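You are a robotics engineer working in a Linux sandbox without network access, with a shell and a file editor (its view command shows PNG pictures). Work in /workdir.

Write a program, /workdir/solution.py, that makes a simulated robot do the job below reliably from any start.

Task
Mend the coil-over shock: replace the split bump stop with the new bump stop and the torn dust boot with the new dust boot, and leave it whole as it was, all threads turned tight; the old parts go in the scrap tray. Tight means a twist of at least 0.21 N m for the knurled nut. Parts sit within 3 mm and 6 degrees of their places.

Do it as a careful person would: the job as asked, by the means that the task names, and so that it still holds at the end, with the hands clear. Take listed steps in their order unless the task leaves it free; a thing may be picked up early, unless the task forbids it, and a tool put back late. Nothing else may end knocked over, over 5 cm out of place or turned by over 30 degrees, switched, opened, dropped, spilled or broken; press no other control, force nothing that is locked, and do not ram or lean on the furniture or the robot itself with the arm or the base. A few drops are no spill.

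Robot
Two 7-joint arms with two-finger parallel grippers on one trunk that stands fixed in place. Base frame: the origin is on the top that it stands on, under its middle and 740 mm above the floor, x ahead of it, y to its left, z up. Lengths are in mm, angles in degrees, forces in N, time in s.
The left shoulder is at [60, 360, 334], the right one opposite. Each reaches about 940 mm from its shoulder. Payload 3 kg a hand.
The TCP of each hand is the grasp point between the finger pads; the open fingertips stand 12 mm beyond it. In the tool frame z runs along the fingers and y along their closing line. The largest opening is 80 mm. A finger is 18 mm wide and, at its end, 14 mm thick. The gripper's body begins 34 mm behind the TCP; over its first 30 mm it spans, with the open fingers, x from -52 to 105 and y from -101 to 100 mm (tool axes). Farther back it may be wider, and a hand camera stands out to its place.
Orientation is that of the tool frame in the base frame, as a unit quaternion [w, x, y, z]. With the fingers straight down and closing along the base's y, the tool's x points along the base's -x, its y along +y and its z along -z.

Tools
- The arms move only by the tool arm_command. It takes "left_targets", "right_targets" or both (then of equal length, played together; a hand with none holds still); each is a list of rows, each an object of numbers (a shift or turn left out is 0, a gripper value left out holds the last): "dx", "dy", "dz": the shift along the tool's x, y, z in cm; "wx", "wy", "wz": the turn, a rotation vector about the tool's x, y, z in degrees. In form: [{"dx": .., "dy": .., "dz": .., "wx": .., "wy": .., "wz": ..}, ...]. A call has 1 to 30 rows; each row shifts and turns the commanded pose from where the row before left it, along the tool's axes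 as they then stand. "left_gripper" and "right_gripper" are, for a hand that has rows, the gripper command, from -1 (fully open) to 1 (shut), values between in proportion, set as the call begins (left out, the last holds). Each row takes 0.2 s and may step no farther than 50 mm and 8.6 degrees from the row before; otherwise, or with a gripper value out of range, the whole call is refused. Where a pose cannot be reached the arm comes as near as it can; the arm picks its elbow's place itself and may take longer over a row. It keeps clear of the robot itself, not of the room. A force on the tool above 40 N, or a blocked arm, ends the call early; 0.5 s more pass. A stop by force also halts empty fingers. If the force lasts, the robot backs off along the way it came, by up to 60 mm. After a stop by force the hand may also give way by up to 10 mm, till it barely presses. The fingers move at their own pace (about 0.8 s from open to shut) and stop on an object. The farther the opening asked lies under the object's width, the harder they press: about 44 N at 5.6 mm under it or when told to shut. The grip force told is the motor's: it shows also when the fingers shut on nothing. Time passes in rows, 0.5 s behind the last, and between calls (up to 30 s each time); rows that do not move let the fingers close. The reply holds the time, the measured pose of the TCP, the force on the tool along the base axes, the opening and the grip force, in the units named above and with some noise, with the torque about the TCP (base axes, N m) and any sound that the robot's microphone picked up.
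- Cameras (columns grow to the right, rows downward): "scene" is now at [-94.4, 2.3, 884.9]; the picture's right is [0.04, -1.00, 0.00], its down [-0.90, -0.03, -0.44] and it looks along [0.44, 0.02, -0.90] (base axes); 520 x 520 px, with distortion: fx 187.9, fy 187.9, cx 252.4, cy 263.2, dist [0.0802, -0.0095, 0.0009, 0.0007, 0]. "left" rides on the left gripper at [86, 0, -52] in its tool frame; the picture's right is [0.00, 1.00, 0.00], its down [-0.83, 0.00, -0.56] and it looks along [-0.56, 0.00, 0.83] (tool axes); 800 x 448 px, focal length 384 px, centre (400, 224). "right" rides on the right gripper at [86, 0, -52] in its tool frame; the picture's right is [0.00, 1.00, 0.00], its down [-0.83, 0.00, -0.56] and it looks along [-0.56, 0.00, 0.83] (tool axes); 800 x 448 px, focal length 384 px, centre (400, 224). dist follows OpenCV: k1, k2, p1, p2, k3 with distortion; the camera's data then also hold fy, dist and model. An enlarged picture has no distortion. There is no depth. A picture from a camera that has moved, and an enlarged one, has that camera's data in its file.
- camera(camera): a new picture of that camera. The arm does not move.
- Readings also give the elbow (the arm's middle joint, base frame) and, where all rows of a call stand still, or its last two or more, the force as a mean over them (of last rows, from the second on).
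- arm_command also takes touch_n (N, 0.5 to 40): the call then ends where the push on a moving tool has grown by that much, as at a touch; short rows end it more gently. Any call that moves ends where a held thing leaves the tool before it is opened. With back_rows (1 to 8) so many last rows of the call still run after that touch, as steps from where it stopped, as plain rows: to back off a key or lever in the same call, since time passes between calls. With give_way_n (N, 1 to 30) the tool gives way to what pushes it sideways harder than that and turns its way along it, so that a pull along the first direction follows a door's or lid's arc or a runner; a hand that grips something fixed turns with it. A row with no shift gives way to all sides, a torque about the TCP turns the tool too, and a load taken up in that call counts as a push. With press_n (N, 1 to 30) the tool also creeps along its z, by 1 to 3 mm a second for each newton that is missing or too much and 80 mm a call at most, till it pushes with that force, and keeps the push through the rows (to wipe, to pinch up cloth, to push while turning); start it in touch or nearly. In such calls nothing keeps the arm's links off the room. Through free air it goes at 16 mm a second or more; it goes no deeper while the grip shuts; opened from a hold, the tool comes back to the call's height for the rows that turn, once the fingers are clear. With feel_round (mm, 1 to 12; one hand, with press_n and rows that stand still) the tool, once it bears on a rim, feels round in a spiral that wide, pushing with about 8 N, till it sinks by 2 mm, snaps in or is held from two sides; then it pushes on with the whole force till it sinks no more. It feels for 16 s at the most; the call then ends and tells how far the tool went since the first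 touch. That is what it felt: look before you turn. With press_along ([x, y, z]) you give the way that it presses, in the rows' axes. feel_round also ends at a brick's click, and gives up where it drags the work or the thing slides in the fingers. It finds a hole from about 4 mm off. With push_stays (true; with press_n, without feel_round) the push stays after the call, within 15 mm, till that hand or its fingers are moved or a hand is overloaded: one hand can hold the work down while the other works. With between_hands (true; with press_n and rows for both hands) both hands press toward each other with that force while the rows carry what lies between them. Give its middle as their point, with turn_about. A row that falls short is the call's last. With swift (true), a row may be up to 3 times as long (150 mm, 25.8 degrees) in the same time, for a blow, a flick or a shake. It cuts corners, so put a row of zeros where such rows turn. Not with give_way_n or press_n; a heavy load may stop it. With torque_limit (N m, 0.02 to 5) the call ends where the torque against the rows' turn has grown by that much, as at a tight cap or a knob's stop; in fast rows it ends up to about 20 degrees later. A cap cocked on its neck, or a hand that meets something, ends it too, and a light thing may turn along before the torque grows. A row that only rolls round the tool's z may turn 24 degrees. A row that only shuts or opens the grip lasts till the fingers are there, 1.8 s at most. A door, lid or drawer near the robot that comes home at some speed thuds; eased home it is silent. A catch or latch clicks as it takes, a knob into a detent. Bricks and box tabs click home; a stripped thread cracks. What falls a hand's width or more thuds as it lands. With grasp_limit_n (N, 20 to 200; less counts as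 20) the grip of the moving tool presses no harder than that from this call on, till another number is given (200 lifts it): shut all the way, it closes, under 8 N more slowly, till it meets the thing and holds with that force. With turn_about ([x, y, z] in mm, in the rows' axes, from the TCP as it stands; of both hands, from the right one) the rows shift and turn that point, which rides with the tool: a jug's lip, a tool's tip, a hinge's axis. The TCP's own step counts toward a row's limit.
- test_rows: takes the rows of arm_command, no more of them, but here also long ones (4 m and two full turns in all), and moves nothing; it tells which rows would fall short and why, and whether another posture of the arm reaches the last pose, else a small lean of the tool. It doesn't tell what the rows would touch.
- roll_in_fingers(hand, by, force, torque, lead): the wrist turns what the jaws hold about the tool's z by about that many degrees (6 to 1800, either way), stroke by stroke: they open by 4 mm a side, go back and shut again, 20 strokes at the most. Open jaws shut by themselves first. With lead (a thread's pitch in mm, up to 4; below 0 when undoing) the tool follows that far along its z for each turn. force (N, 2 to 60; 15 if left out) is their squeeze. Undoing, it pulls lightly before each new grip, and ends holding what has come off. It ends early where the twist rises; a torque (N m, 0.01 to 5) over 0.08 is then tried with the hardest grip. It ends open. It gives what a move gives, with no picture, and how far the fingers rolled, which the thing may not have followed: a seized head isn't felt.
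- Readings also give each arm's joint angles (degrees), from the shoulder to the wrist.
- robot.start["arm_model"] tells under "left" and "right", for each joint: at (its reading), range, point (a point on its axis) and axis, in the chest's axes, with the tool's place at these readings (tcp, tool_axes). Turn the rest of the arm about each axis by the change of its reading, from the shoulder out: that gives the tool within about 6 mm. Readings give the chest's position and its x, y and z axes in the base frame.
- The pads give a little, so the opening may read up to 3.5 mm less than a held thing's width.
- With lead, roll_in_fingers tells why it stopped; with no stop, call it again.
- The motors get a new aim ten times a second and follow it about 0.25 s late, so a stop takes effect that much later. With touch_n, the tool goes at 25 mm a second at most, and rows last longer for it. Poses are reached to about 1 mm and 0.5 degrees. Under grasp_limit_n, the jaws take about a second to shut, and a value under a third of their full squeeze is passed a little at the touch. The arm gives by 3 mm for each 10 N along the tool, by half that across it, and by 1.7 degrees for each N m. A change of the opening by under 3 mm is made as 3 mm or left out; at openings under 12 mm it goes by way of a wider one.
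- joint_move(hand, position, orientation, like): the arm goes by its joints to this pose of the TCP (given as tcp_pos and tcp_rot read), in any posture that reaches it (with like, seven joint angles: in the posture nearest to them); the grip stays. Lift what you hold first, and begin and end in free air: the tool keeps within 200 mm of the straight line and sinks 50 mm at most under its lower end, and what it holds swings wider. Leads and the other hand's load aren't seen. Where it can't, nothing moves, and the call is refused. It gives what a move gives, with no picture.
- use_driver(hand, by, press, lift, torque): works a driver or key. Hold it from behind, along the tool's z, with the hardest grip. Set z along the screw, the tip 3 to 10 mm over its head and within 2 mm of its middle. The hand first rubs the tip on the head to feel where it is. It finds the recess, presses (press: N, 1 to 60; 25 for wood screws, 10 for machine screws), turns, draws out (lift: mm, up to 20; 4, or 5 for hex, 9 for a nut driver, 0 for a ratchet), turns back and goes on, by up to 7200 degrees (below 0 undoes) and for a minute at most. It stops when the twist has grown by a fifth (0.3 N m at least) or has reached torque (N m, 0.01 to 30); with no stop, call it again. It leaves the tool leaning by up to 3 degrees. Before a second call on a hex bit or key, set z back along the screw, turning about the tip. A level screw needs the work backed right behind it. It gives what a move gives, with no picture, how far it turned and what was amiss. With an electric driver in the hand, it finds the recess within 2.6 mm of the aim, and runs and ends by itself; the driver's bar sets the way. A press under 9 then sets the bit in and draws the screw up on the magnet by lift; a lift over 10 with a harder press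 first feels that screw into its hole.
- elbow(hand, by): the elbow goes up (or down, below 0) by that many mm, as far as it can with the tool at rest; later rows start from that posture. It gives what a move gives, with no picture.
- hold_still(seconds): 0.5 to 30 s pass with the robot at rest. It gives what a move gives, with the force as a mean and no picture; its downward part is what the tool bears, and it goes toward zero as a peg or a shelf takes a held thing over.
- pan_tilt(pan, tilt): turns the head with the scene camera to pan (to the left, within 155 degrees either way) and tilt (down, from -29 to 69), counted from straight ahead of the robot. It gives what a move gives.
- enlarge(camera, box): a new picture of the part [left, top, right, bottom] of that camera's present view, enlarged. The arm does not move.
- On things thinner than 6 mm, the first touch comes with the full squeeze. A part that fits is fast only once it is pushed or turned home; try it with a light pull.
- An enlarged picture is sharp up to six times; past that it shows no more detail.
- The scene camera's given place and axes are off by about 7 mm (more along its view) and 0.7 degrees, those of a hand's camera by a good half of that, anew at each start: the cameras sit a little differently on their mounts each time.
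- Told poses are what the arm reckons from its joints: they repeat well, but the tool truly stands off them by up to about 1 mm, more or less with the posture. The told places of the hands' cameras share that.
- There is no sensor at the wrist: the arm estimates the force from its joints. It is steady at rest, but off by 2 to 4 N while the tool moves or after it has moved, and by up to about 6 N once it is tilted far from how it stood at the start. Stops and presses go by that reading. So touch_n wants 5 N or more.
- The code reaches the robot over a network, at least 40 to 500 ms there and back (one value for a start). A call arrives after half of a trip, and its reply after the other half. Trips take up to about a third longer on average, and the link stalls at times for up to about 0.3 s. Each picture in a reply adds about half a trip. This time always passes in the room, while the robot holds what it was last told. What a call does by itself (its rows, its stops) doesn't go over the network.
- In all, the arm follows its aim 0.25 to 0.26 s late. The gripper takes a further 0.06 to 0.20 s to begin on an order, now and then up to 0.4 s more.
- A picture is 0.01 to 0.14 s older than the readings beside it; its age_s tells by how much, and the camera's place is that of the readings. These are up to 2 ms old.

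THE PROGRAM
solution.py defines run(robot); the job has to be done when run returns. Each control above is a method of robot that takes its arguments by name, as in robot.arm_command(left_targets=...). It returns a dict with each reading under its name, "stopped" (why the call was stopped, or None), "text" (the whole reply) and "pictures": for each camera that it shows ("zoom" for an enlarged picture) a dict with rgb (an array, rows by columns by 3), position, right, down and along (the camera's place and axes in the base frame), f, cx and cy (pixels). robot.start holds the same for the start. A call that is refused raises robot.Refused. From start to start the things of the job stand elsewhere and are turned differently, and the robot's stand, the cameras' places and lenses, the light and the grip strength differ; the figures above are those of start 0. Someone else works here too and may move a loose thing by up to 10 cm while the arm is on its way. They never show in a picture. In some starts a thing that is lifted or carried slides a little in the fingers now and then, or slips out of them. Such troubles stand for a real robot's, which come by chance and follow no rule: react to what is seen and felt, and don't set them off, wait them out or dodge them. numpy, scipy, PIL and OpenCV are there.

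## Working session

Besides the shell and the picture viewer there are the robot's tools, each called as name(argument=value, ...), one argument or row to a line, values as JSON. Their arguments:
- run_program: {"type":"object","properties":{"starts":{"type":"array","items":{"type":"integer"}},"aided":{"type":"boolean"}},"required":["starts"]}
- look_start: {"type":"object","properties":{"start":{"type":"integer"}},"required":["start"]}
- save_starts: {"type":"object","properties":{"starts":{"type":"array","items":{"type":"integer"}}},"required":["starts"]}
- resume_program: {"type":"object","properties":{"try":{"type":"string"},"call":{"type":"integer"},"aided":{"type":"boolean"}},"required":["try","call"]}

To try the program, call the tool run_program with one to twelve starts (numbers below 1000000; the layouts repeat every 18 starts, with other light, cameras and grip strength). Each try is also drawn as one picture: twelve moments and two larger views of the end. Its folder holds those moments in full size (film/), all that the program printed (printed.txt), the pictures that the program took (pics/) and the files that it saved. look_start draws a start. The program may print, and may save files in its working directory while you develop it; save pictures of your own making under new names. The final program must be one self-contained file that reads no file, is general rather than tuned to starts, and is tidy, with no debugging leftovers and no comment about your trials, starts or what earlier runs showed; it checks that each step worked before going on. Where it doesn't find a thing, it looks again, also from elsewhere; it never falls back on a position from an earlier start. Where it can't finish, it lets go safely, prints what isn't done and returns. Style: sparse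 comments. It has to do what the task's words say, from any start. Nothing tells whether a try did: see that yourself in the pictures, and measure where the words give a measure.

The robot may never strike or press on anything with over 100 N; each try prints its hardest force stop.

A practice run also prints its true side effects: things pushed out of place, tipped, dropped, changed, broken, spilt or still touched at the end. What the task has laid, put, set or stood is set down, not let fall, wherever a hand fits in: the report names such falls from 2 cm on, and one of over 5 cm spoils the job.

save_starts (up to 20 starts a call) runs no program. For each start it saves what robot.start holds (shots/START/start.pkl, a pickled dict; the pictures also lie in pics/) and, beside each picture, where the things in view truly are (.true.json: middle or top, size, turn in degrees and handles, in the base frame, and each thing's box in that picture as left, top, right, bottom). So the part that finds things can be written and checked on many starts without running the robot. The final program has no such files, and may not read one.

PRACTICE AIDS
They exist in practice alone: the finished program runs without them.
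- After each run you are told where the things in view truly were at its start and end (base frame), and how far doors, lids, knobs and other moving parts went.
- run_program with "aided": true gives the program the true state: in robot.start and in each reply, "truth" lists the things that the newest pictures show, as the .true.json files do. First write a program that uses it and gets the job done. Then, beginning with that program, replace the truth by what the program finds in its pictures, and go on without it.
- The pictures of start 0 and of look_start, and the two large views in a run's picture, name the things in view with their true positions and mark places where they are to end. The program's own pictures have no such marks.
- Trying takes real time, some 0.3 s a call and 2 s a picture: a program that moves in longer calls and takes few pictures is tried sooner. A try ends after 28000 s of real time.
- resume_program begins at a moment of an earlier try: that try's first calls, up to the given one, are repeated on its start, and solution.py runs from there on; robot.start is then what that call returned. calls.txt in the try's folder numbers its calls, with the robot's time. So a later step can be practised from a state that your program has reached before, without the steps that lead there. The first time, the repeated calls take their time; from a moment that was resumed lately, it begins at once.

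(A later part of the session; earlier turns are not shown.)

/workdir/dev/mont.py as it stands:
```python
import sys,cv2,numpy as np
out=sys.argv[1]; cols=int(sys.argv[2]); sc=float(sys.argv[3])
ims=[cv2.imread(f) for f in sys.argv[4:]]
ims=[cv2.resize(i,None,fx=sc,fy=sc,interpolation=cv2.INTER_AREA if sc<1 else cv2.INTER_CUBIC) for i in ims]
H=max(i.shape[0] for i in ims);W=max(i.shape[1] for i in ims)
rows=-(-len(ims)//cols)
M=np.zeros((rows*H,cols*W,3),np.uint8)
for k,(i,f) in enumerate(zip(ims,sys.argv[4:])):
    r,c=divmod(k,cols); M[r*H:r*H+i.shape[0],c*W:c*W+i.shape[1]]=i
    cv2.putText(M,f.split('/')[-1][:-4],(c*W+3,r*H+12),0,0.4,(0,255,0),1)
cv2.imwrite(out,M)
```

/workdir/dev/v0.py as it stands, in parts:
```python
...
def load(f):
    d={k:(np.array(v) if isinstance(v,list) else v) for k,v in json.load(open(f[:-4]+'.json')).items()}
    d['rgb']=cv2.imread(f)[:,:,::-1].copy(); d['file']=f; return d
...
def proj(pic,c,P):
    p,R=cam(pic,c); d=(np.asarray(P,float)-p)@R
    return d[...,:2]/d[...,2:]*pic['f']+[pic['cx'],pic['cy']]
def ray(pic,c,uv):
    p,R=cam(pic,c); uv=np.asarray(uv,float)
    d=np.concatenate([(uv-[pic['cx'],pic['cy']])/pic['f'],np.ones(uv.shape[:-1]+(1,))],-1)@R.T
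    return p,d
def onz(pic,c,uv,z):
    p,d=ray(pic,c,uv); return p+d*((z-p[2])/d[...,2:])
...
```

View /workdir/start0/pics/000_scene.png

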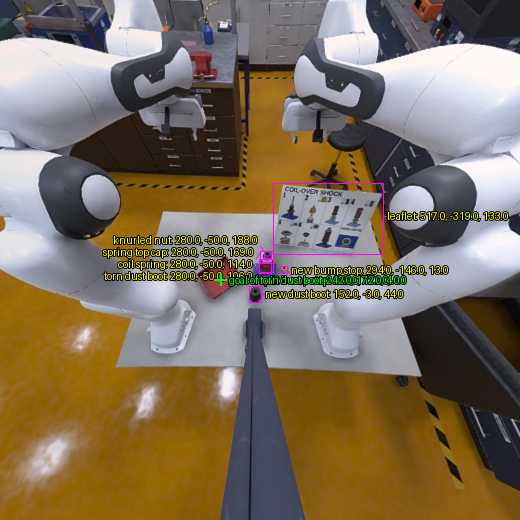

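```bash
cd /workdir; ls shots/0 shots/0/pics; cat shots/0/pics/*scene.true.json | head -c 2500; echo; python3 - <<'E'
import json,glob,pickle,numpy as np
for s in range(18):
    T={}
    for f in glob.glob(f'shots/{s}/pics/*.true.json'):
        d=json.load(open(f))
        for t in (d if isinstance(d,list) else d['things']): T[t['name']]=t
    def g(n):
        t=T.get(n)
        if not t: return None
        c=t.get('centre') or t.get('top'); return (int(c[0]),int(c[1]),t.get('yaw'))
    st=pickle.load(open(f'shots/{s}/start.pkl','rb'))
    print(s,'nut',g('knurled nut'),'stop',g('new bump stop'),'boot',g('new dust boot'),'tray',g('scrap tray'),'leaf',g('leaflet'),'L',np.round(st['left_tcp_pos']),'R',np.round(st['right_tcp_pos']))
E
for r in runs/*; do echo $r $(ls $r/pics/*.png 2>/dev/null | wc -l); done
```

```text
shots/0:
pics
start.pkl

shots/0/pics:
000_left.json
000_left.png
000_left.true.json
000_right.json
000_right.png
000_right.true.json
000_scene.json
000_scene.png
000_scene.true.json
{"time_s": 0.0, "things": [{"name": "new bump stop", "centre": [294.0, -146.0, 13.0], "size": [32.0, 32.0, 26.0], "yaw": 115.0, "tilt": 0, "foot_top_z": [0.0, 26.0], "box": [280, 266, 287, 273]}, {"name": "new dust boot", "centre": [152.0, -3.0, 44.0], "size": [58.0, 58.0, 87.0], "yaw": -106.0, "tilt": 0, "foot_top_z": [0.0, 87.0], "box": [249, 286, 261, 302]}, {"name": "coil spring", "centre": [280.0, -50.0, 114.0], "size": [58.0, 58.0, 98.0], "yaw": -90.0, "tilt": 0, "foot_top_z": [65.0, 163.0], "box": [259, 259, 273, 272]}, {"name": "spring top cap", "centre": [280.0, -50.0, 169.0], "size": [58.0, 58.0, 21.0], "yaw": -90.0, "tilt": 0, "foot_top_z": [158.0, 179.0], "box": [260, 251, 273, 263]}, {"name": "knurled nut", "centre": [280.0, -50.0, 188.0], "size": [30.0, 30.0, 16.0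], "yaw": -90.0, "tilt": 0, "foot_top_z": [180.0, 196.0], "box": [264, 251, 271, 258]}, {"name": "torn dust boot", "centre": [280.0, -50.0, 106.0], "size": [58.0, 58.0, 87.0], "yaw": -90.0, "tilt": 0, "foot_top_z": [62.0, 149.0], "box": [259, 262, 271, 273]}, {"name": "w scrap", "top": [242.0, 172.0, 4.0], "size": [164.0, 144.0], "yaw": -52.0}, {"name": "leaflet", "centre": [517.0, -319.0, 133.0], "size": [420.0, 193.0, 265.0], "yaw": -98.0, "tilt": 0, "foot_top_z": [0.0, 265.0], "box": [273, 183, 383, 254]}]}
0 nut (280, -50, -90.0) stop (294, -146, 115.0) boot (152, -3, -106.0) tray None leaf (517, -319, -98.0) L [618. 280. 454.] R [ 608. -182.  454.]
1 nut (330, 50, -90.0) stop (264, -68, 19.0) boot (314, -150, -133.0) tray None leaf (599, -57, -94.0) L [461. 315. 447.] R [ 533. -166.  375.]
2 nut (230, -50, -90.0) stop (294, -158, -107.0) boot (258, -394, 56.0) tray None leaf (469, -224, -83.0) L [602. 203. 454.] R [ 526. -394.  476.]
3 nut (330, 0, -90.0) stop (277, -269, -158.0) boot (132, -65, -141.0) tray None leaf (587, -244, -84.0) L [612. 303. 452.] R [ 616. -249.  405.]
4 nut (330, 0, -90.0) stop (457, 63, 19.0) boot (278, -192, -31.0) tray (433, 284, -120.0) leaf (601, -142, -90.0) L [408. 323. 409.] R [479. -74. 448.]
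5 nut (280, -50, -90.0) stop (214, -341, -20.0) boot (311, -220, -64.0) tray None leaf (525, -234, -100.0) L [517.  39. 382.] R [ 538. -413.  471.]
6 nut (330, 0, -90.0) stop (416, -87, 127.0) boot (303, -270, -110.0) tray None leaf (596, -250, -86.0) L [537. 334. 378.] R [ 524. -169.  420.]
7 nut (330, 0, -90.0) stop (295, -267, 86.0) boot (376, -211, -62.0) tray None leaf (603, -178, -92.0) L [588. 343. 439.] R [ 480. -210.  385.]
8 nut (330, 0, -90.0) stop (426, -296, -108.0) boot (376, -146, 48.0) tray None leaf (586, -95, -93.0) L [500. 204. 428.] R [ 635. -280.  460.]
9 nut (330, -100, -90.0) stop (465, -147, -26.0) boot (340, -341, -3.0) tray None leaf (614, -350, -90.0) L [478.  80. 464.] R [ 463. -314.  394.]
10 nut (330, 0, -90.0) stop (322, -408, 90.0) boot (311, -123, 152.0) tray None leaf (536, -269, -102.0) L [515. 218. 455.] R [ 609. -340.  474.]
11 nut (330, 100, -90.0) stop (426, 144, -11.0) boot (329, -145, -166.0) tray (343, 288, -98.0) leaf (573, -95, -87.0) L [402. 423. 425.] R [484.  25. 480.]
12 nut (330, 100, -90.0) stop (293, -82, 116.0) boot (151, 28, 71.0) tray None leaf (603, -7, -89.0) L [368. 514. 476.] R [406.  59. 464.]
13 nut (330, 50, -90.0) stop (416, -55, 105.0) boot (247, 119, -6.0) tray (304, 252, -90.0) leaf (599, -211, -90.0) L [368. 383. 410.] R [552. -31. 374.]
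14 nut (330, 100, -90.0) stop (222, 42, -62.0) boot (232, -94, -101.0) tray (403, 284, -126.0) leaf (582, -94, -93.0) L [423. 414. 382.] R [406. -58. 463.]
15 nut (280, 0, -90.0) stop (248, -112, -60.0) boot (464, 35, -88.0) tray None leaf (551, -252, -89.0) L [518. 302. 467.] R [ 582. -119.  376.]
16 nut (280, -150, -90.0) stop None boot (207, -240, 157.0) tray None leaf (528, -373, -99.0) L [482.  58. 418.] R [ 480. -450.  388.]
17 nut (330, -100, -90.0) stop (446, -264, 119.0) boot (444, -49, 85.0) tray None leaf (594, -267, -89.0) L [588. 157. 462.] R [ 513. -274.  372.]
runs/002_start1 3
runs/003_start0 8
runs/004_start0 4
runs/005_start0 6
runs/006_start0 9
runs/007_start0 1
runs/008_start0 14
runs/009_start0 8
runs/010_start0 8
runs/011_start0 6
runs/012_start0 4
runs/013_start0 9
runs/014_start0 1
runs/015_start0 6
runs/016_start0 8
runs/017_start0 14
runs/018_start0 0
runs/019_start0 0
runs/020_start0 0
runs/021_start0 0
```

```bash
cd /workdir; python3 - <<'E'
import json,glob
for s in range(18):
    for f in glob.glob(f'shots/{s}/pics/*scene.true.json'):
        d=json.load(open(f))
        print(s,[ (t['top'],t['yaw']) for t in d['things'] if t['name']=='w scrap'])
E
python3 dev/mont.py /tmp/m.png 3 0.62 runs/006_start0/pics/*.png; ls runs/006_start0/pics runs/008_start0/pics
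```

```text
0 [([242.0, 172.0, 4.0], -52.0)]
1 [([348.0, 247.0, 4.0], -110.0)]
2 [([327.0, 198.0, 4.0], -57.0)]
3 [([296.0, 263.0, 4.0], -102.0)]
4 [([433.0, 284.0, 4.0], -120.0)]
5 [([225.0, 117.0, 4.0], -54.0)]
6 [([241.0, 262.0, 4.0], -91.0)]
7 [([450.0, 291.0, 4.0], -130.0)]
8 [([362.0, 304.0, 4.0], -108.0)]
9 [([271.0, 207.0, 4.0], -100.0)]
10 [([256.0, 235.0, 4.0], -60.0)]
11 [([343.0, 288.0, 4.0], -98.0)]
12 [([387.0, 397.0, 4.0], -105.0)]
13 [([304.0, 252.0, 4.0], -90.0)]
14 [([403.0, 284.0, 4.0], -126.0)]
15 [([191.0, 193.0, 4.0], -118.0)]
16 [([175.0, 139.0, 4.0], -83.0)]
17 [([273.0, 171.0, 4.0], -106.0)]
runs/006_start0/pics:
000_left.json
000_left.png
000_right.json
000_right.png
000_scene.json
000_scene.png
005_left.json
005_left.png
006_zoom.json
006_zoom.png
008_left.json
008_left.png
009_zoom.json
009_zoom.png
012_left.json
012_left.png
013_zoom.json
013_zoom.png

runs/008_start0/pics:
019_left.json
019_left.png
020_zoom.json
020_zoom.png
031_left.json
031_left.png
032_zoom.json
032_zoom.png
039_left.json
039_left.png
040_zoom.json
040_zoom.png
044_left.json
044_left.png
045_zoom.json
045_zoom.png
049_left.json
049_left.png
050_zoom.json
050_zoom.png
056_left.json
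056_left.png
057_zoom.json
057_zoom.png
060_left.json
060_left.png
061_zoom.json
061_zoom.png
```

View /tmp/m.png

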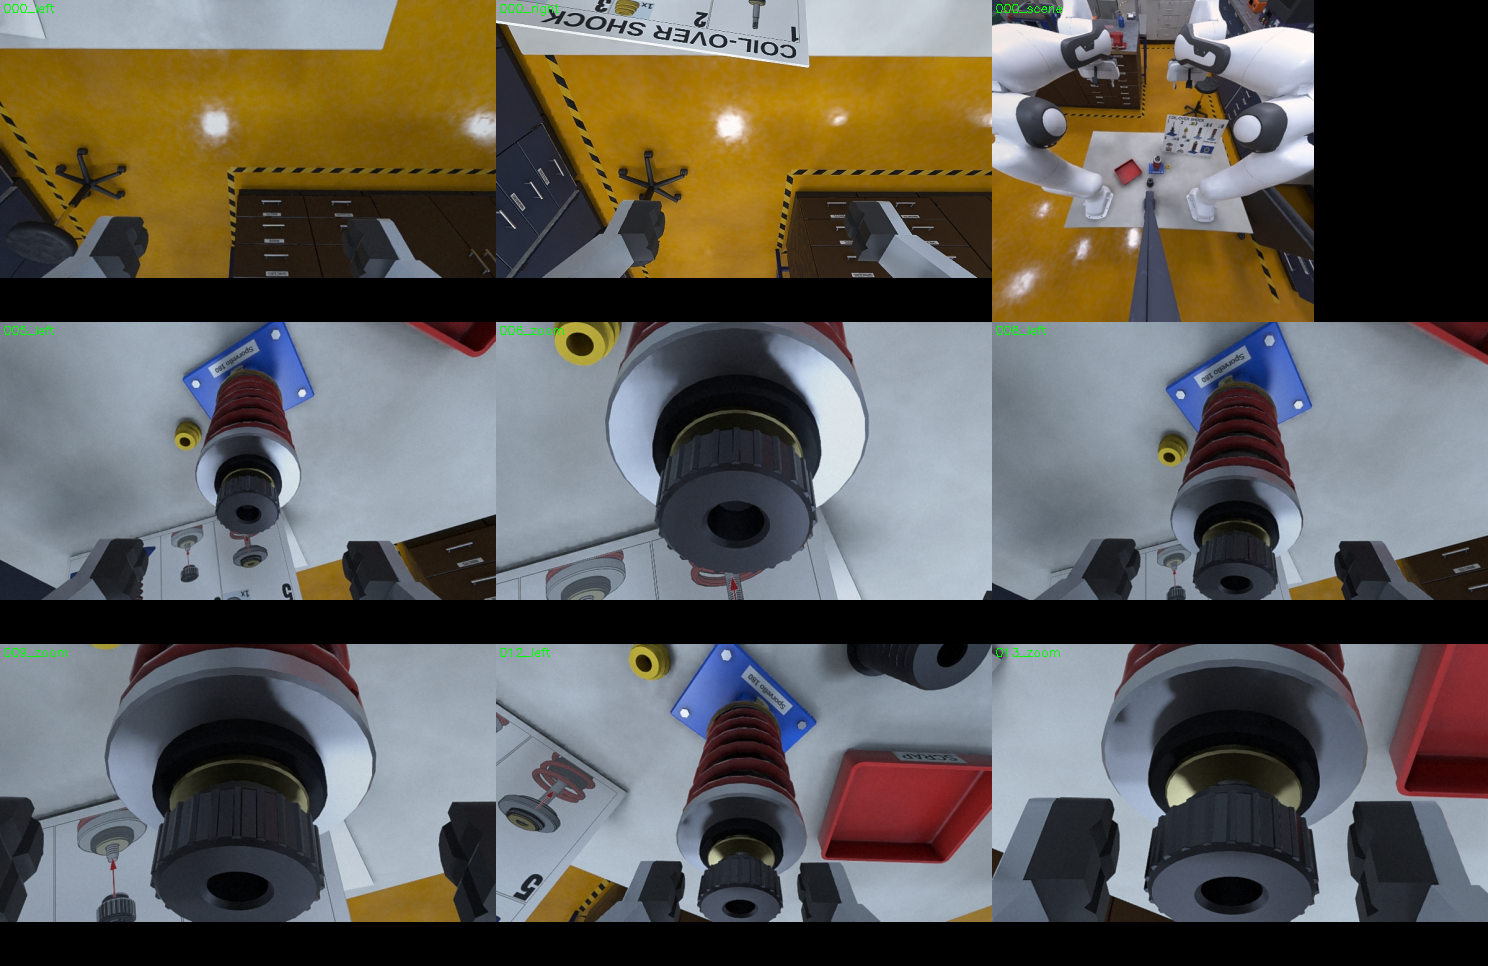

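```bash
cd /workdir; python3 dev/mont.py /tmp/m.png 4 0.5 runs/008_start0/pics/*left.png runs/009_start0/pics/*left.png runs/010_start0/pics/*left.png  runs/011_start0/pics/*[ft]t.png; python3 dev/mont.py /tmp/m2.png 4 0.5 $(ls runs/01[23567]_start0/pics/*.png | grep -v zoom | grep -v scene)
```

```text
(no output)
```

View /tmp/m.png

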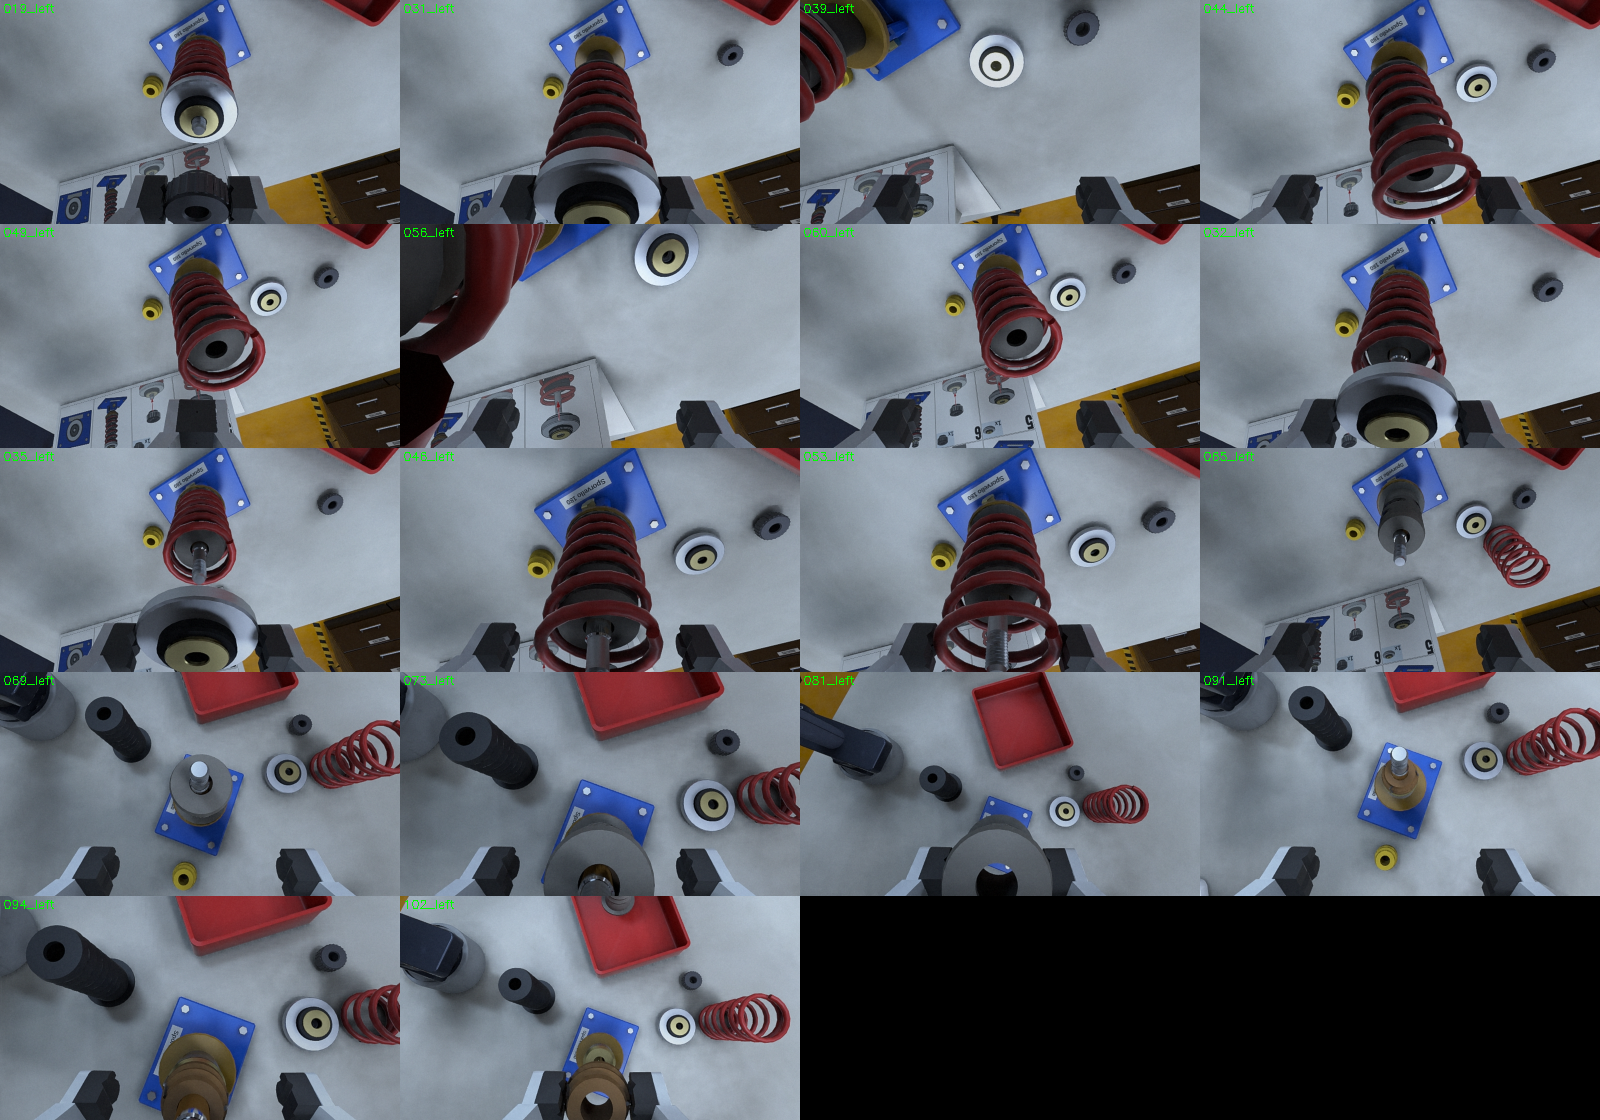

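View /tmp/m2.png

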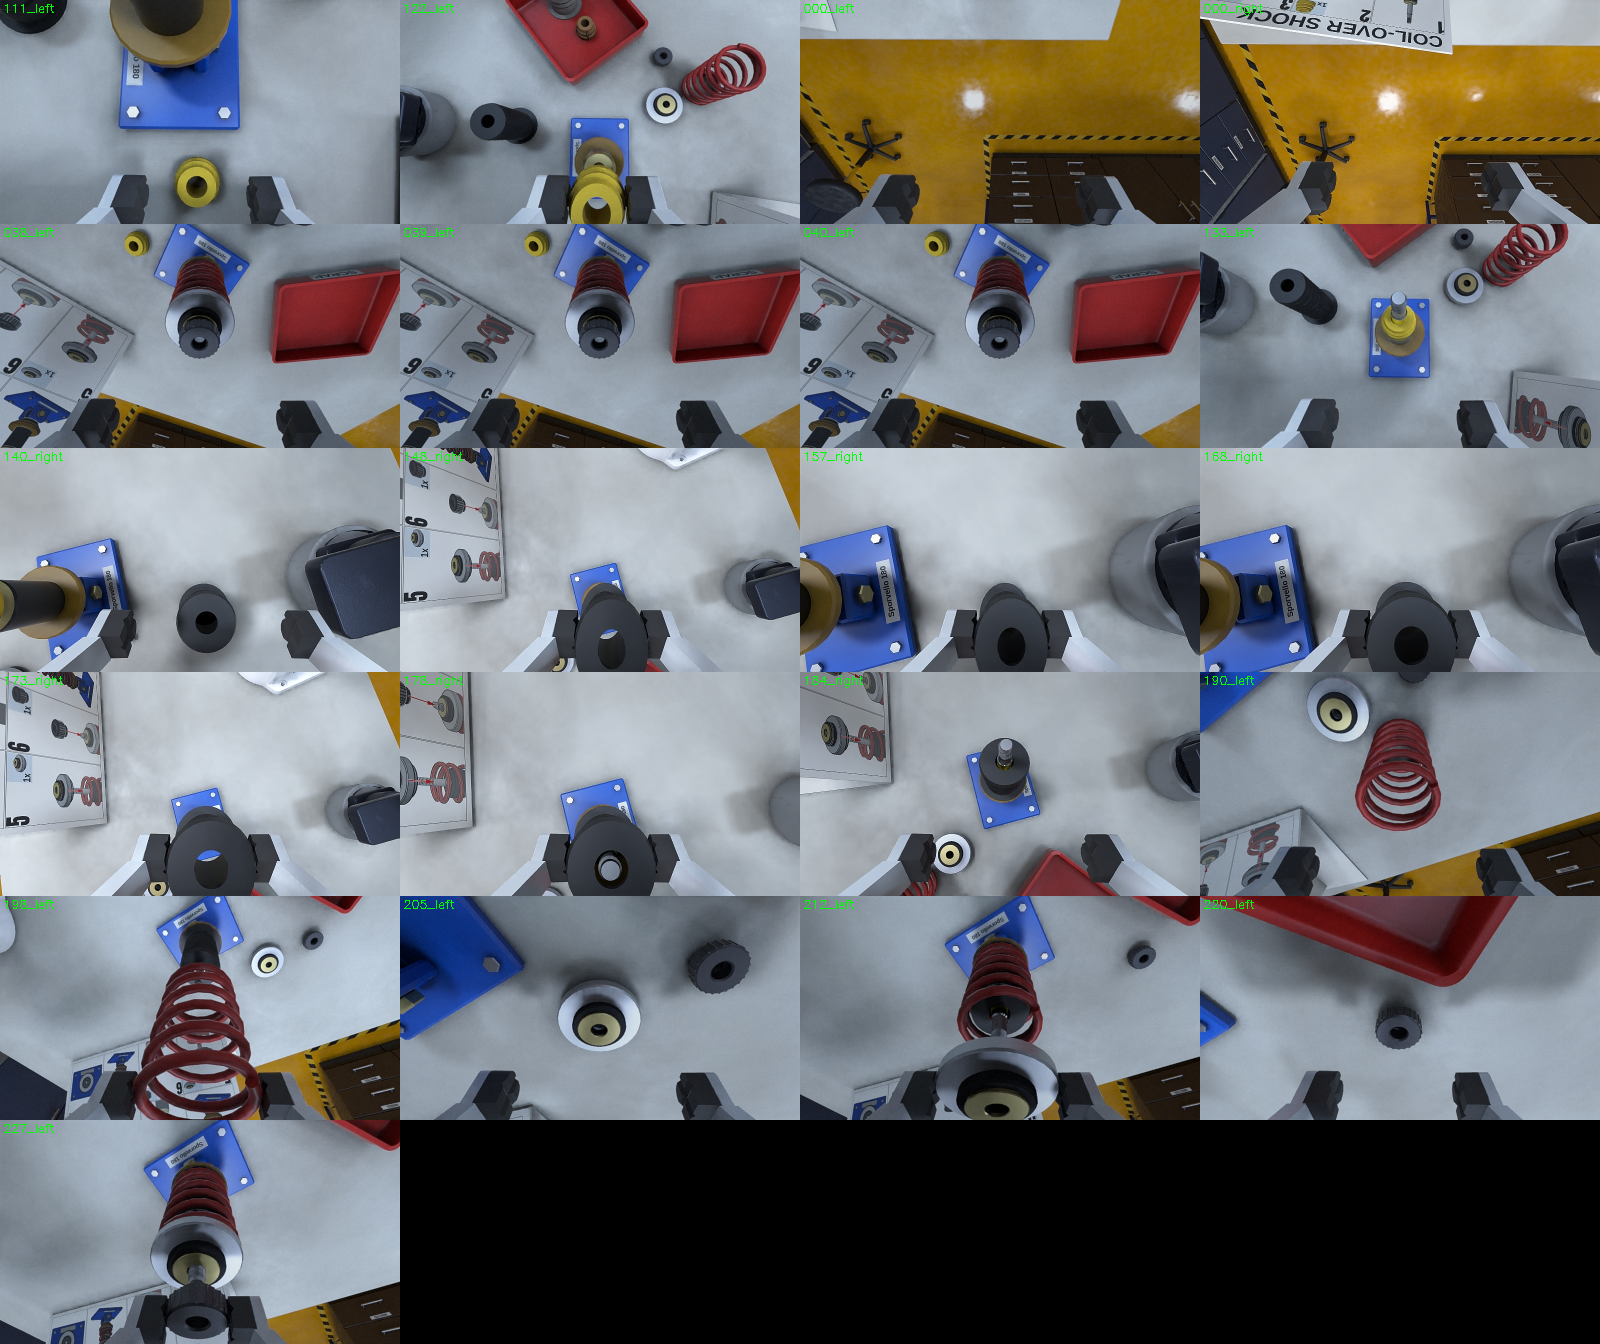

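```bash
cd /workdir; ls runs/003_start0/pics runs/004_start0/pics runs/005_start0/pics | grep png; python3 dev/mont.py /tmp/m.png 2 1.0 runs/010_start0/pics/081_left.png runs/011_start0/pics/102_left.png runs/015_start0/pics/140_right.png runs/015_start0/pics/148_right.png; python3 dev/gam.py; cat dev/gam.py
```

```text
000_left.png
000_right.png
000_scene.png
001_zoom.png
002_zoom.png
003_zoom.png
004_zoom.png
005_zoom.png
000_left.png
000_right.png
000_scene.png
003_right.png
000_left.png
000_right.png
000_scene.png
002_zoom.png
005_zoom.png
007_zoom.png
import cv2,numpy as np,sys
m=cv2.imread('/tmp/m.png'); cv2.imwrite('/tmp/m.png',(255*(m/255.)**float(sys.argv[1])).astype(np.uint8))Traceback (most recent call last):
  File "/workdir/dev/gam.py", line 2, in <module>
    m=cv2.imread('/tmp/m.png'); cv2.imwrite('/tmp/m.png',(255*(m/255.)**float(sys.argv[1])).astype(np.uint8))
                                                                              ~~~~~~~~^^^
IndexError: list index out of range
```

View /tmp/m.png

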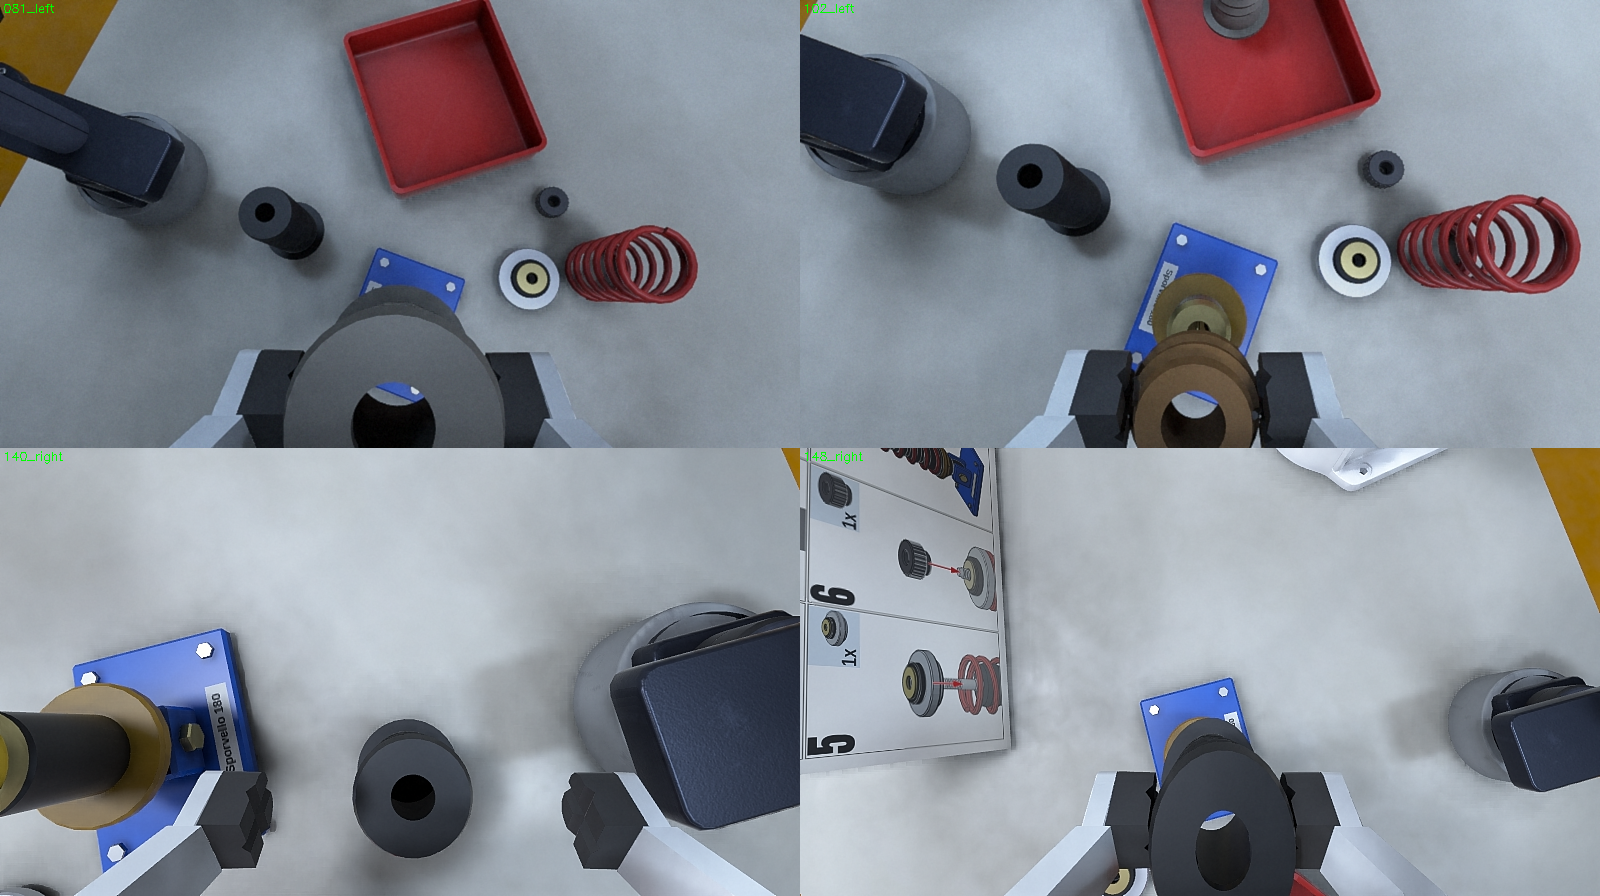

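```bash
cd /workdir/dev; python3 - <<'E'
from v0 import *
cL=np.array([1.57,-0.47,6.38,-0.40,-0.31,-0.40]); c0=np.zeros(6)
def tri(obs):
    A=np.zeros((3,3));b=np.zeros(3)
    for pic,c,uv in obs:
        p,d=ray(pic,c,uv); d/=np.linalg.norm(d); M=np.eye(3)-np.outer(d,d); A+=M;b+=M@p
    X=np.linalg.solve(A,b); return X.round(0),[ (proj(pic,c,X)-uv).round(0) for pic,c,uv in obs]
a=load('../runs/010_start0/pics/081_left.png');b=load('../runs/011_start0/pics/102_left.png')
c=load('../runs/015_start0/pics/140_right.png');d=load('../runs/015_start0/pics/148_right.png')
print(a['position'],b['position'],c['position'],d['position'])
# top corners of dark block
print(tri([(a,cL,(172,140)),(b,cL,(110,78)),(c,c0,(692,380)),(d,c0,(722,342))]))
print(tri([(a,cL,(148,197)),(b,cL,(70,158)),(c,c0,(642,228)),(d,c0,(700,277))]))
print(onz(c,c0,(573,232),0),onz(d,c0,(649,275),0),onz(b,cL,(171,135),0),onz(a,cL,(208,180),0))
E
cd ..; python3 dev/mont.py /tmp/m.png 3 1.0 runs/003_start0/pics/00[1-5]_zoom.png runs/005_start0/pics/002_zoom.png
```

```text
[271.2 -28.  383.3] [269.  -23.9 322.3] [144.3 -31.7 226.7] [271.7 -77.9 366.2]
(array([64., 24., 95.]), [array([ 1., -1.]), array([2., 3.]), array([-10.,  -1.]), array([8., 1.])])
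(array([ 71., -26., 104.]), [array([-4.,  1.]), array([ 3., -3.]), array([-15.,   7.]), array([ 4., -3.])])
[ 38.8403045  -30.43909447   0.        ] [ 42.35428673 -17.78483582   0.        ] [44.35755386 18.16452164  0.        ] [47.35149183 13.61342267  0.        ]
```

View /tmp/m.png

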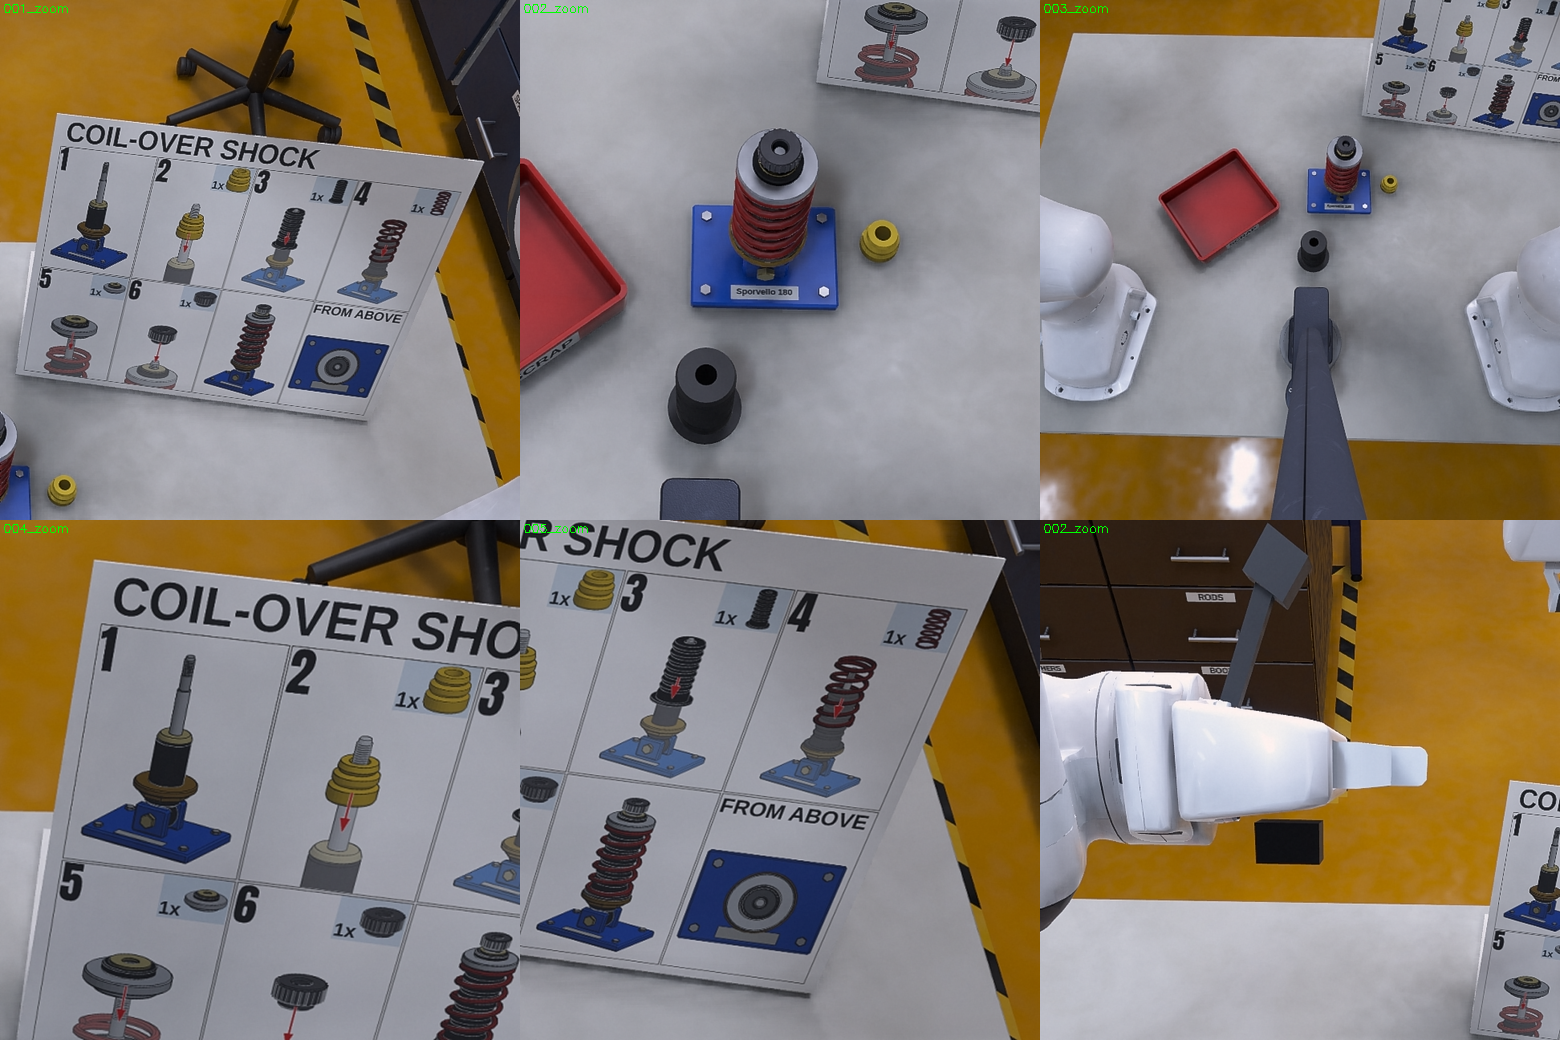

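```bash
mkdir -p /workdir/src; cd /workdir/src; python3 - <<'E'
import pickle,numpy as np
st=pickle.load(open('../shots/0/start.pkl','rb'))
print(st.keys())
for h in ('left','right'):
    m=st['arm_model'][h]
    for k,v in m.items(): print(h,k,np.round(v,2).tolist())
for s in range(18):
    st=pickle.load(open(f'../shots/{s}/start.pkl','rb'))
    print(s,st['left_tcp_rot'],st['right_tcp_rot'],st['chest position'],st['head pan, tilt'],np.round(st['pictures']['scene']['position']),np.round(st['arm_model']['left']['point'][0]))
print({k:v for k,v in st['pictures']['scene'].items() if k!='rgb'})
E
head -30 ../runs/017_start0/calls.txt | cut -c1-250; cat ../dev/e1.py
```

```text
dict_keys(['stopped', 'text', 't', 'left_tcp_pos', 'left_tcp_rot', 'left_contact_force', 'left_moment', 'left_width', 'left_gripper_force', 'left_joint angles', 'left_elbow', 'right_tcp_pos', 'right_tcp_rot', 'right_contact_force', 'right_moment', 'right_width', 'right_gripper_force', 'right_joint angles', 'right_elbow', 'chest position', 'chest axes', 'head pan, tilt', 'pictures', 'arm_model'])
left at [3.06, 0.13, 5.12, 100.4, 0.0, 79.48, 8.13]
left range [[-164.0, 164.0], [-99.0, 99.0], [-164.0, 164.0], [6.0, 174.0], [-164.0, 164.0], [-33.0, 179.0], [-209.0, 119.0]]
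left point [[60.0, 360.0, 0.0], [60.0, 360.0, 0.0], [60.7, 360.0, 316.0], [142.4, 348.2, 315.8], [531.0, 292.4, 326.8], [531.0, 292.4, 326.8], [618.1, 279.9, 219.8]]
left axis [[0.0, 0.0, -1.0], [0.05, 1.0, 0.0], [-0.0, 0.0, -1.0], [0.14, 0.99, -0.0], [-0.97, 0.14, 0.18], [0.14, 0.99, -0.0], [0.0, 0.0, 1.0]]
1 2.8 s arm_command
2 6.1 s arm_command
3 7.8 s arm_command
4 8.0 s camera
5 8.3 s enlarge
6 10.3 s arm_command
7 10.6 s camera
8 10.8 s enlarge
9 77.0 s roll_in_fingers
10 139.6 s roll_in_fingers
11 200.0 s roll_in_fingers
12 202.4 s arm_command
13 202.6 s camera
14 202.9 s enlarge
15 204.7 s arm_command
16 206.6 s arm_command
17 208.4 s arm_command
18 209.7 s arm_command
19 211.7 s arm_command
20 213.5 s arm_command
21 215.0 s arm_command
22 217.1 s arm_command
23 218.0 s arm_command
24 219.1 s arm_command
25 220.4 s arm_command
26 220.6 s camera
27 220.9 s enlarge
28 221.9 s arm_command
29 222.1 s camera
30 222.4 s enlarge
def run(robot):
    t0=time.time()
    def rep(tag,r):
        n=truth(r,'knurled nut')
        print(tag,r['left_tcp_pos'][:2],'Mz',r['left_moment'][2],'w',r['left_width'],r['left_gripper_force'],'j7',r['left_joint angles'][6],n['yaw'],(r['stopped'] or '')[:30])
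    r=robot.arm_command(left_targets=[{'dz':-0.15,'wz':0},{'wz':-20}]); rep('up',r)
    r=robot.arm_command(left_targets=[{'wz':5}]); rep('free',r)
    r=robot.arm_command(left_targets=[{'dx':0}],left_gripper=1,grasp_limit_n=200); rep('grip',r)
    for i in range(12):
        r=robot.arm_command(left_targets=[{'wz':1.5}]*2); rep('t',r)
    for i in range(3):
        r=robot.hold_still(seconds=0.5); rep('h',r)
    print([k for k in r if 'mean' in k])
    for i in range(12):
        r=robot.arm_command(left_targets=[{'wz':-1.5}]*2); rep('u',r)
    print('real',time.time()-t0)Traceback (most recent call last):
  File "<stdin>", line 6, in <module>
    return _wrapfunc(a, 'round', decimals=decimals, out=out)
    return _wrapit(obj, method, *args, **kwds)
    result = getattr(arr, method)(*args, **kwds)
numpy._core._exceptions._UFuncOutputCastingError: Cannot cast ufunc 'multiply' output from dtype('float64') to dtype('bool') with casting rule 'same_kind'
```

```bash
cd /workdir/src; python3 - <<'E'
import pickle,numpy as np
st=pickle.load(open('../shots/0/start.pkl','rb'))
for h in ('left','right'):
    m=st['arm_model'][h]
    for k,v in m.items(): print(h,k,v)
for s in range(18):
    st=pickle.load(open(f'../shots/{s}/start.pkl','rb'))
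    print(s,st['left_tcp_rot'],st['right_tcp_rot'],st['chest position'],st['head pan, tilt'],np.round(st['pictures']['scene']['position']),np.round(st['arm_model']['left']['point'][0]))
print({k:v for k,v in st['pictures']['scene'].items() if k!='rgb'})
E
cat ../runs/003_start0/pics/003_zoom.json; grep -h "joint_move\|jmove" ../runs/0*/printed.txt | head -20
```

```text
left at [3.06, 0.13, 5.12, 100.4, 0.0, 79.48, 8.13]
left range [[-164.0, 164.0], [-99.0, 99.0], [-164.0, 164.0], [6.0, 174.0], [-164.0, 164.0], [-33.0, 179.0], [-209.0, 119.0]]
left point [[60.0, 360.0, 0.0], [60.0, 360.0, 0.0], [60.7, 360.0, 316.0], [142.4, 348.2, 315.8], [531.0, 292.4, 326.8], [531.0, 292.4, 326.8], [618.1, 279.9, 219.8]]
left axis [[0.0, 0.0, -1.0], [0.0534, 0.9986, 0.0], [-0.0023, 0.0001, -1.0], [0.1422, 0.9898, -0.0002], [-0.9732, 0.1399, 0.1828], [0.1422, 0.9898, -0.0002], [0.0002, 0.0001, 1.0]]
left slides [False, False, False, False, False, False, False]
left tcp [618.1, 279.8, 119.8]
left tool_axes [[-1.0, 0.0008, 0.0002], [0.0008, 1.0, -0.0001], [-0.0002, -0.0001, -1.0]]
right at [12.84, 2.4, 5.36, 97.57, -0.26, 79.97, 18.26]
right range [[-164.0, 164.0], [-99.0, 99.0], [-164.0, 164.0], [6.0, 174.0], [-164.0, 164.0], [-33.0, 179.0], [-209.0, 119.0]]
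right point [[60.0, -360.0, 0.0], [60.0, -360.0, 0.0], [72.9, -357.1, 315.8], [151.2, -331.3, 312.3], [524.1, -208.8, 327.1], [524.1, -208.8, 327.1], [607.8, -181.3, 220.3]]
right axis [[0.0, 0.0, 1.0], [-0.2222, 0.975, 0.0], [0.0409, 0.0093, 0.9991], [-0.3122, 0.95, 0.0039], [0.9355, 0.3082, -0.173], [-0.313, 0.9498, -0.0005], [0.0013, -0.0001, -1.0]]
right slides [False, False, False, False, False, False, False]
right tcp [608.0, -181.3, 120.3]
right tool_axes [[-1.0, 0.0004, -0.0013], [0.0004, 1.0, -0.0001], [0.0013, -0.0001, -1.0]]
0 [0.0, 0.0, 1.0, 0.0] [0.001, 0.0, 1.0, 0.0] [0.3, 0.0, 334.1] [2.0, 63.9] [-94.   2. 885.] [ 60. 360.   0.]
1 [0.0, 0.0, 1.0, 0.0] [0.001, 0.001, 1.0, 0.0] [-0.1, -0.0, 334.0] [13.3, 63.4] [-95.  15. 885.] [ 60. 360.   0.]
2 [0.0, -0.001, 1.0, 0.0] [-0.002, 0.0, 1.0, 0.0] [-0.1, 0.1, 334.1] [-4.7, 55.1] [-84.  -6. 896.] [ 60. 360.   0.]
3 [0.001, 0.0, 1.0, 0.0] [0.0, 0.0, 1.0, 0.0] [0.0, -0.1, 334.0] [9.2, 67.5] [-100.   10.  881.] [ 60. 360.   0.]
4 [0.001, 0.0, 1.0, 0.0] [-0.002, 0.001, 1.0, -0.001] [0.1, 0.1, 334.2] [5.3, 61.7] [-92.   6. 887.] [ 60. 360.   0.]
5 [-0.001, -0.001, 1.0, 0.0] [0.0, 0.0, 1.0, 0.0] [-0.1, -0.1, 334.0] [-8.4, 67.5] [-100.   -9.  881.] [ 60. 360.   0.]
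6 [0.0, 0.0, 1.0, 0.0] [0.0, 0.001, 1.0, 0.0] [-0.1, 0.1, 333.8] [2.0, 56.7] [-85.   3. 894.] [ 60. 360.   0.]
7 [0.0, 0.0, 1.0, 0.0] [0.001, 0.002, 1.0, 0.001] [0.1, -0.0, 334.1] [11.4, 50.3] [-80.  16. 902.] [ 60. 360.   0.]
8 [0.0, 0.0, 1.0, 0.0] [0.0, 0.0, 1.0, 0.0] [0.0, 0.2, 334.0] [1.9, 61.7] [-91.   2. 887.] [ 60. 360.   0.]
9 [0.0, 0.0, 1.0, 0.0] [0.0, 0.001, 1.0, 0.0] [0.1, 0.0, 334.0] [-2.7, 64.1] [-95.  -3. 885.] [ 60. 360.   0.]
10 [-0.001, -0.001, 1.0, -0.001] [-0.001, 0.001, 1.0, 0.0] [-0.1, 0.1, 334.1] [-5.5, 59.0] [-88.  -7. 891.] [ 60. 360.   0.]
11 [0.0, -0.001, 1.0, 0.0] [0.0, -0.001, 1.0, 0.0] [0.1, 0.1, 334.0] [7.7, 62.0] [-92.   9. 887.] [ 60. 360.   0.]
12 [-0.001, 0.0, 1.0, 0.0] [0.0, 0.0, 1.0, 0.0] [0.0, 0.1, 334.1] [15.8, 65.4] [-99.  17. 883.] [ 60. 360.   0.]
13 [0.0, -0.001, 1.0, 0.0] [-0.001, 0.0, 1.0, 0.0] [0.0, 0.0, 334.0] [15.5, 63.6] [-96.  18. 885.] [ 60. 360.   0.]
14 [0.0, 0.0, 1.0, 0.0] [0.0, 0.0, 1.0, 0.0] [-0.0, 0.1, 334.0] [8.6, 62.8] [-94.  10. 886.] [ 60. 360.   0.]
15 [-0.001, 0.002, 1.0, -0.001] [0.0, 0.0, 1.0, 0.0] [0.1, 0.0, 334.0] [18.4, 65.8] [-100.   20.  883.] [ 60. 360.   0.]
16 [0.0, -0.001, 1.0, 0.0] [-0.001, 0.0, 1.0, 0.001] [-0.1, 0.1, 334.1] [3.3, 65.3] [-96.   4. 883.] [ 60. 360.   0.]
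17 [-0.001, 0.0, 1.0, -0.001] [0.0, 0.0, 1.0, 0.0] [0.1, -0.1, 334.0] [7.1, 63.2] [-94.   8. 886.] [ 60. 360.   0.]
{'position': array([-94. ,   8.2, 885.7]), 'right': array([ 0.1231, -0.9924,  0.    ]), 'down': array([-0.8859, -0.1099, -0.4507]), 'along': array([ 0.4473,  0.0555, -0.8927]), 'f': 179.8, 'cx': 252.4, 'cy': 263.2, 'fy': 179.7, 'dist': array([ 0.0802, -0.0095,  0.0009,  0.0007,  0.    ]), 'model': 'radial', 'age_s': 0.046}
{"position": [-94.4, 2.3, 884.9], "right": [0.0351, -0.9994, 0.0], "down": [-0.8976, -0.0315, -0.4398], "along": [0.4395, 0.0154, -0.8981], "f": 500.4, "cx": 266.2, "cy": 168.1, "age_s": 0.031}jmove right [ 280 -160  260] -> [279.3, -159.7, 259.9] [91.7, -64.1, -105.3, 159.0, -152.7, -24.9, -130.2] None
jmove left [280   0 560] -> [279.5, 0.2, 559.8] [64.6, -50.6, -10.3, 152.6, 101.7, 32.2, 107.8] None
jmove left [280   0 560] -> [279.8, 0.3, 560.0] [50.1, -49.6, -1.2, 153.3, 104.5, 42.2, 20.5] None
jmove left [280. -50. 260.] -> [281.2, -49.9, 259.7] [33.2, 19.5, 31.0, 105.9, -5.5, 99.3, 7.6] None
jmove left [280. -50. 215.] -> [280.1, -50.1, 215.6] [34.2, 22.3, 37.0, 111.1, -23.6, 93.6, -8.0] None
jmove right [152.  -3.  73.] -> [151.9, -3.4, 73.1] [42.4, 26.7, 32.0, 130.9, -13.4, 69.6, 11.7] None
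```

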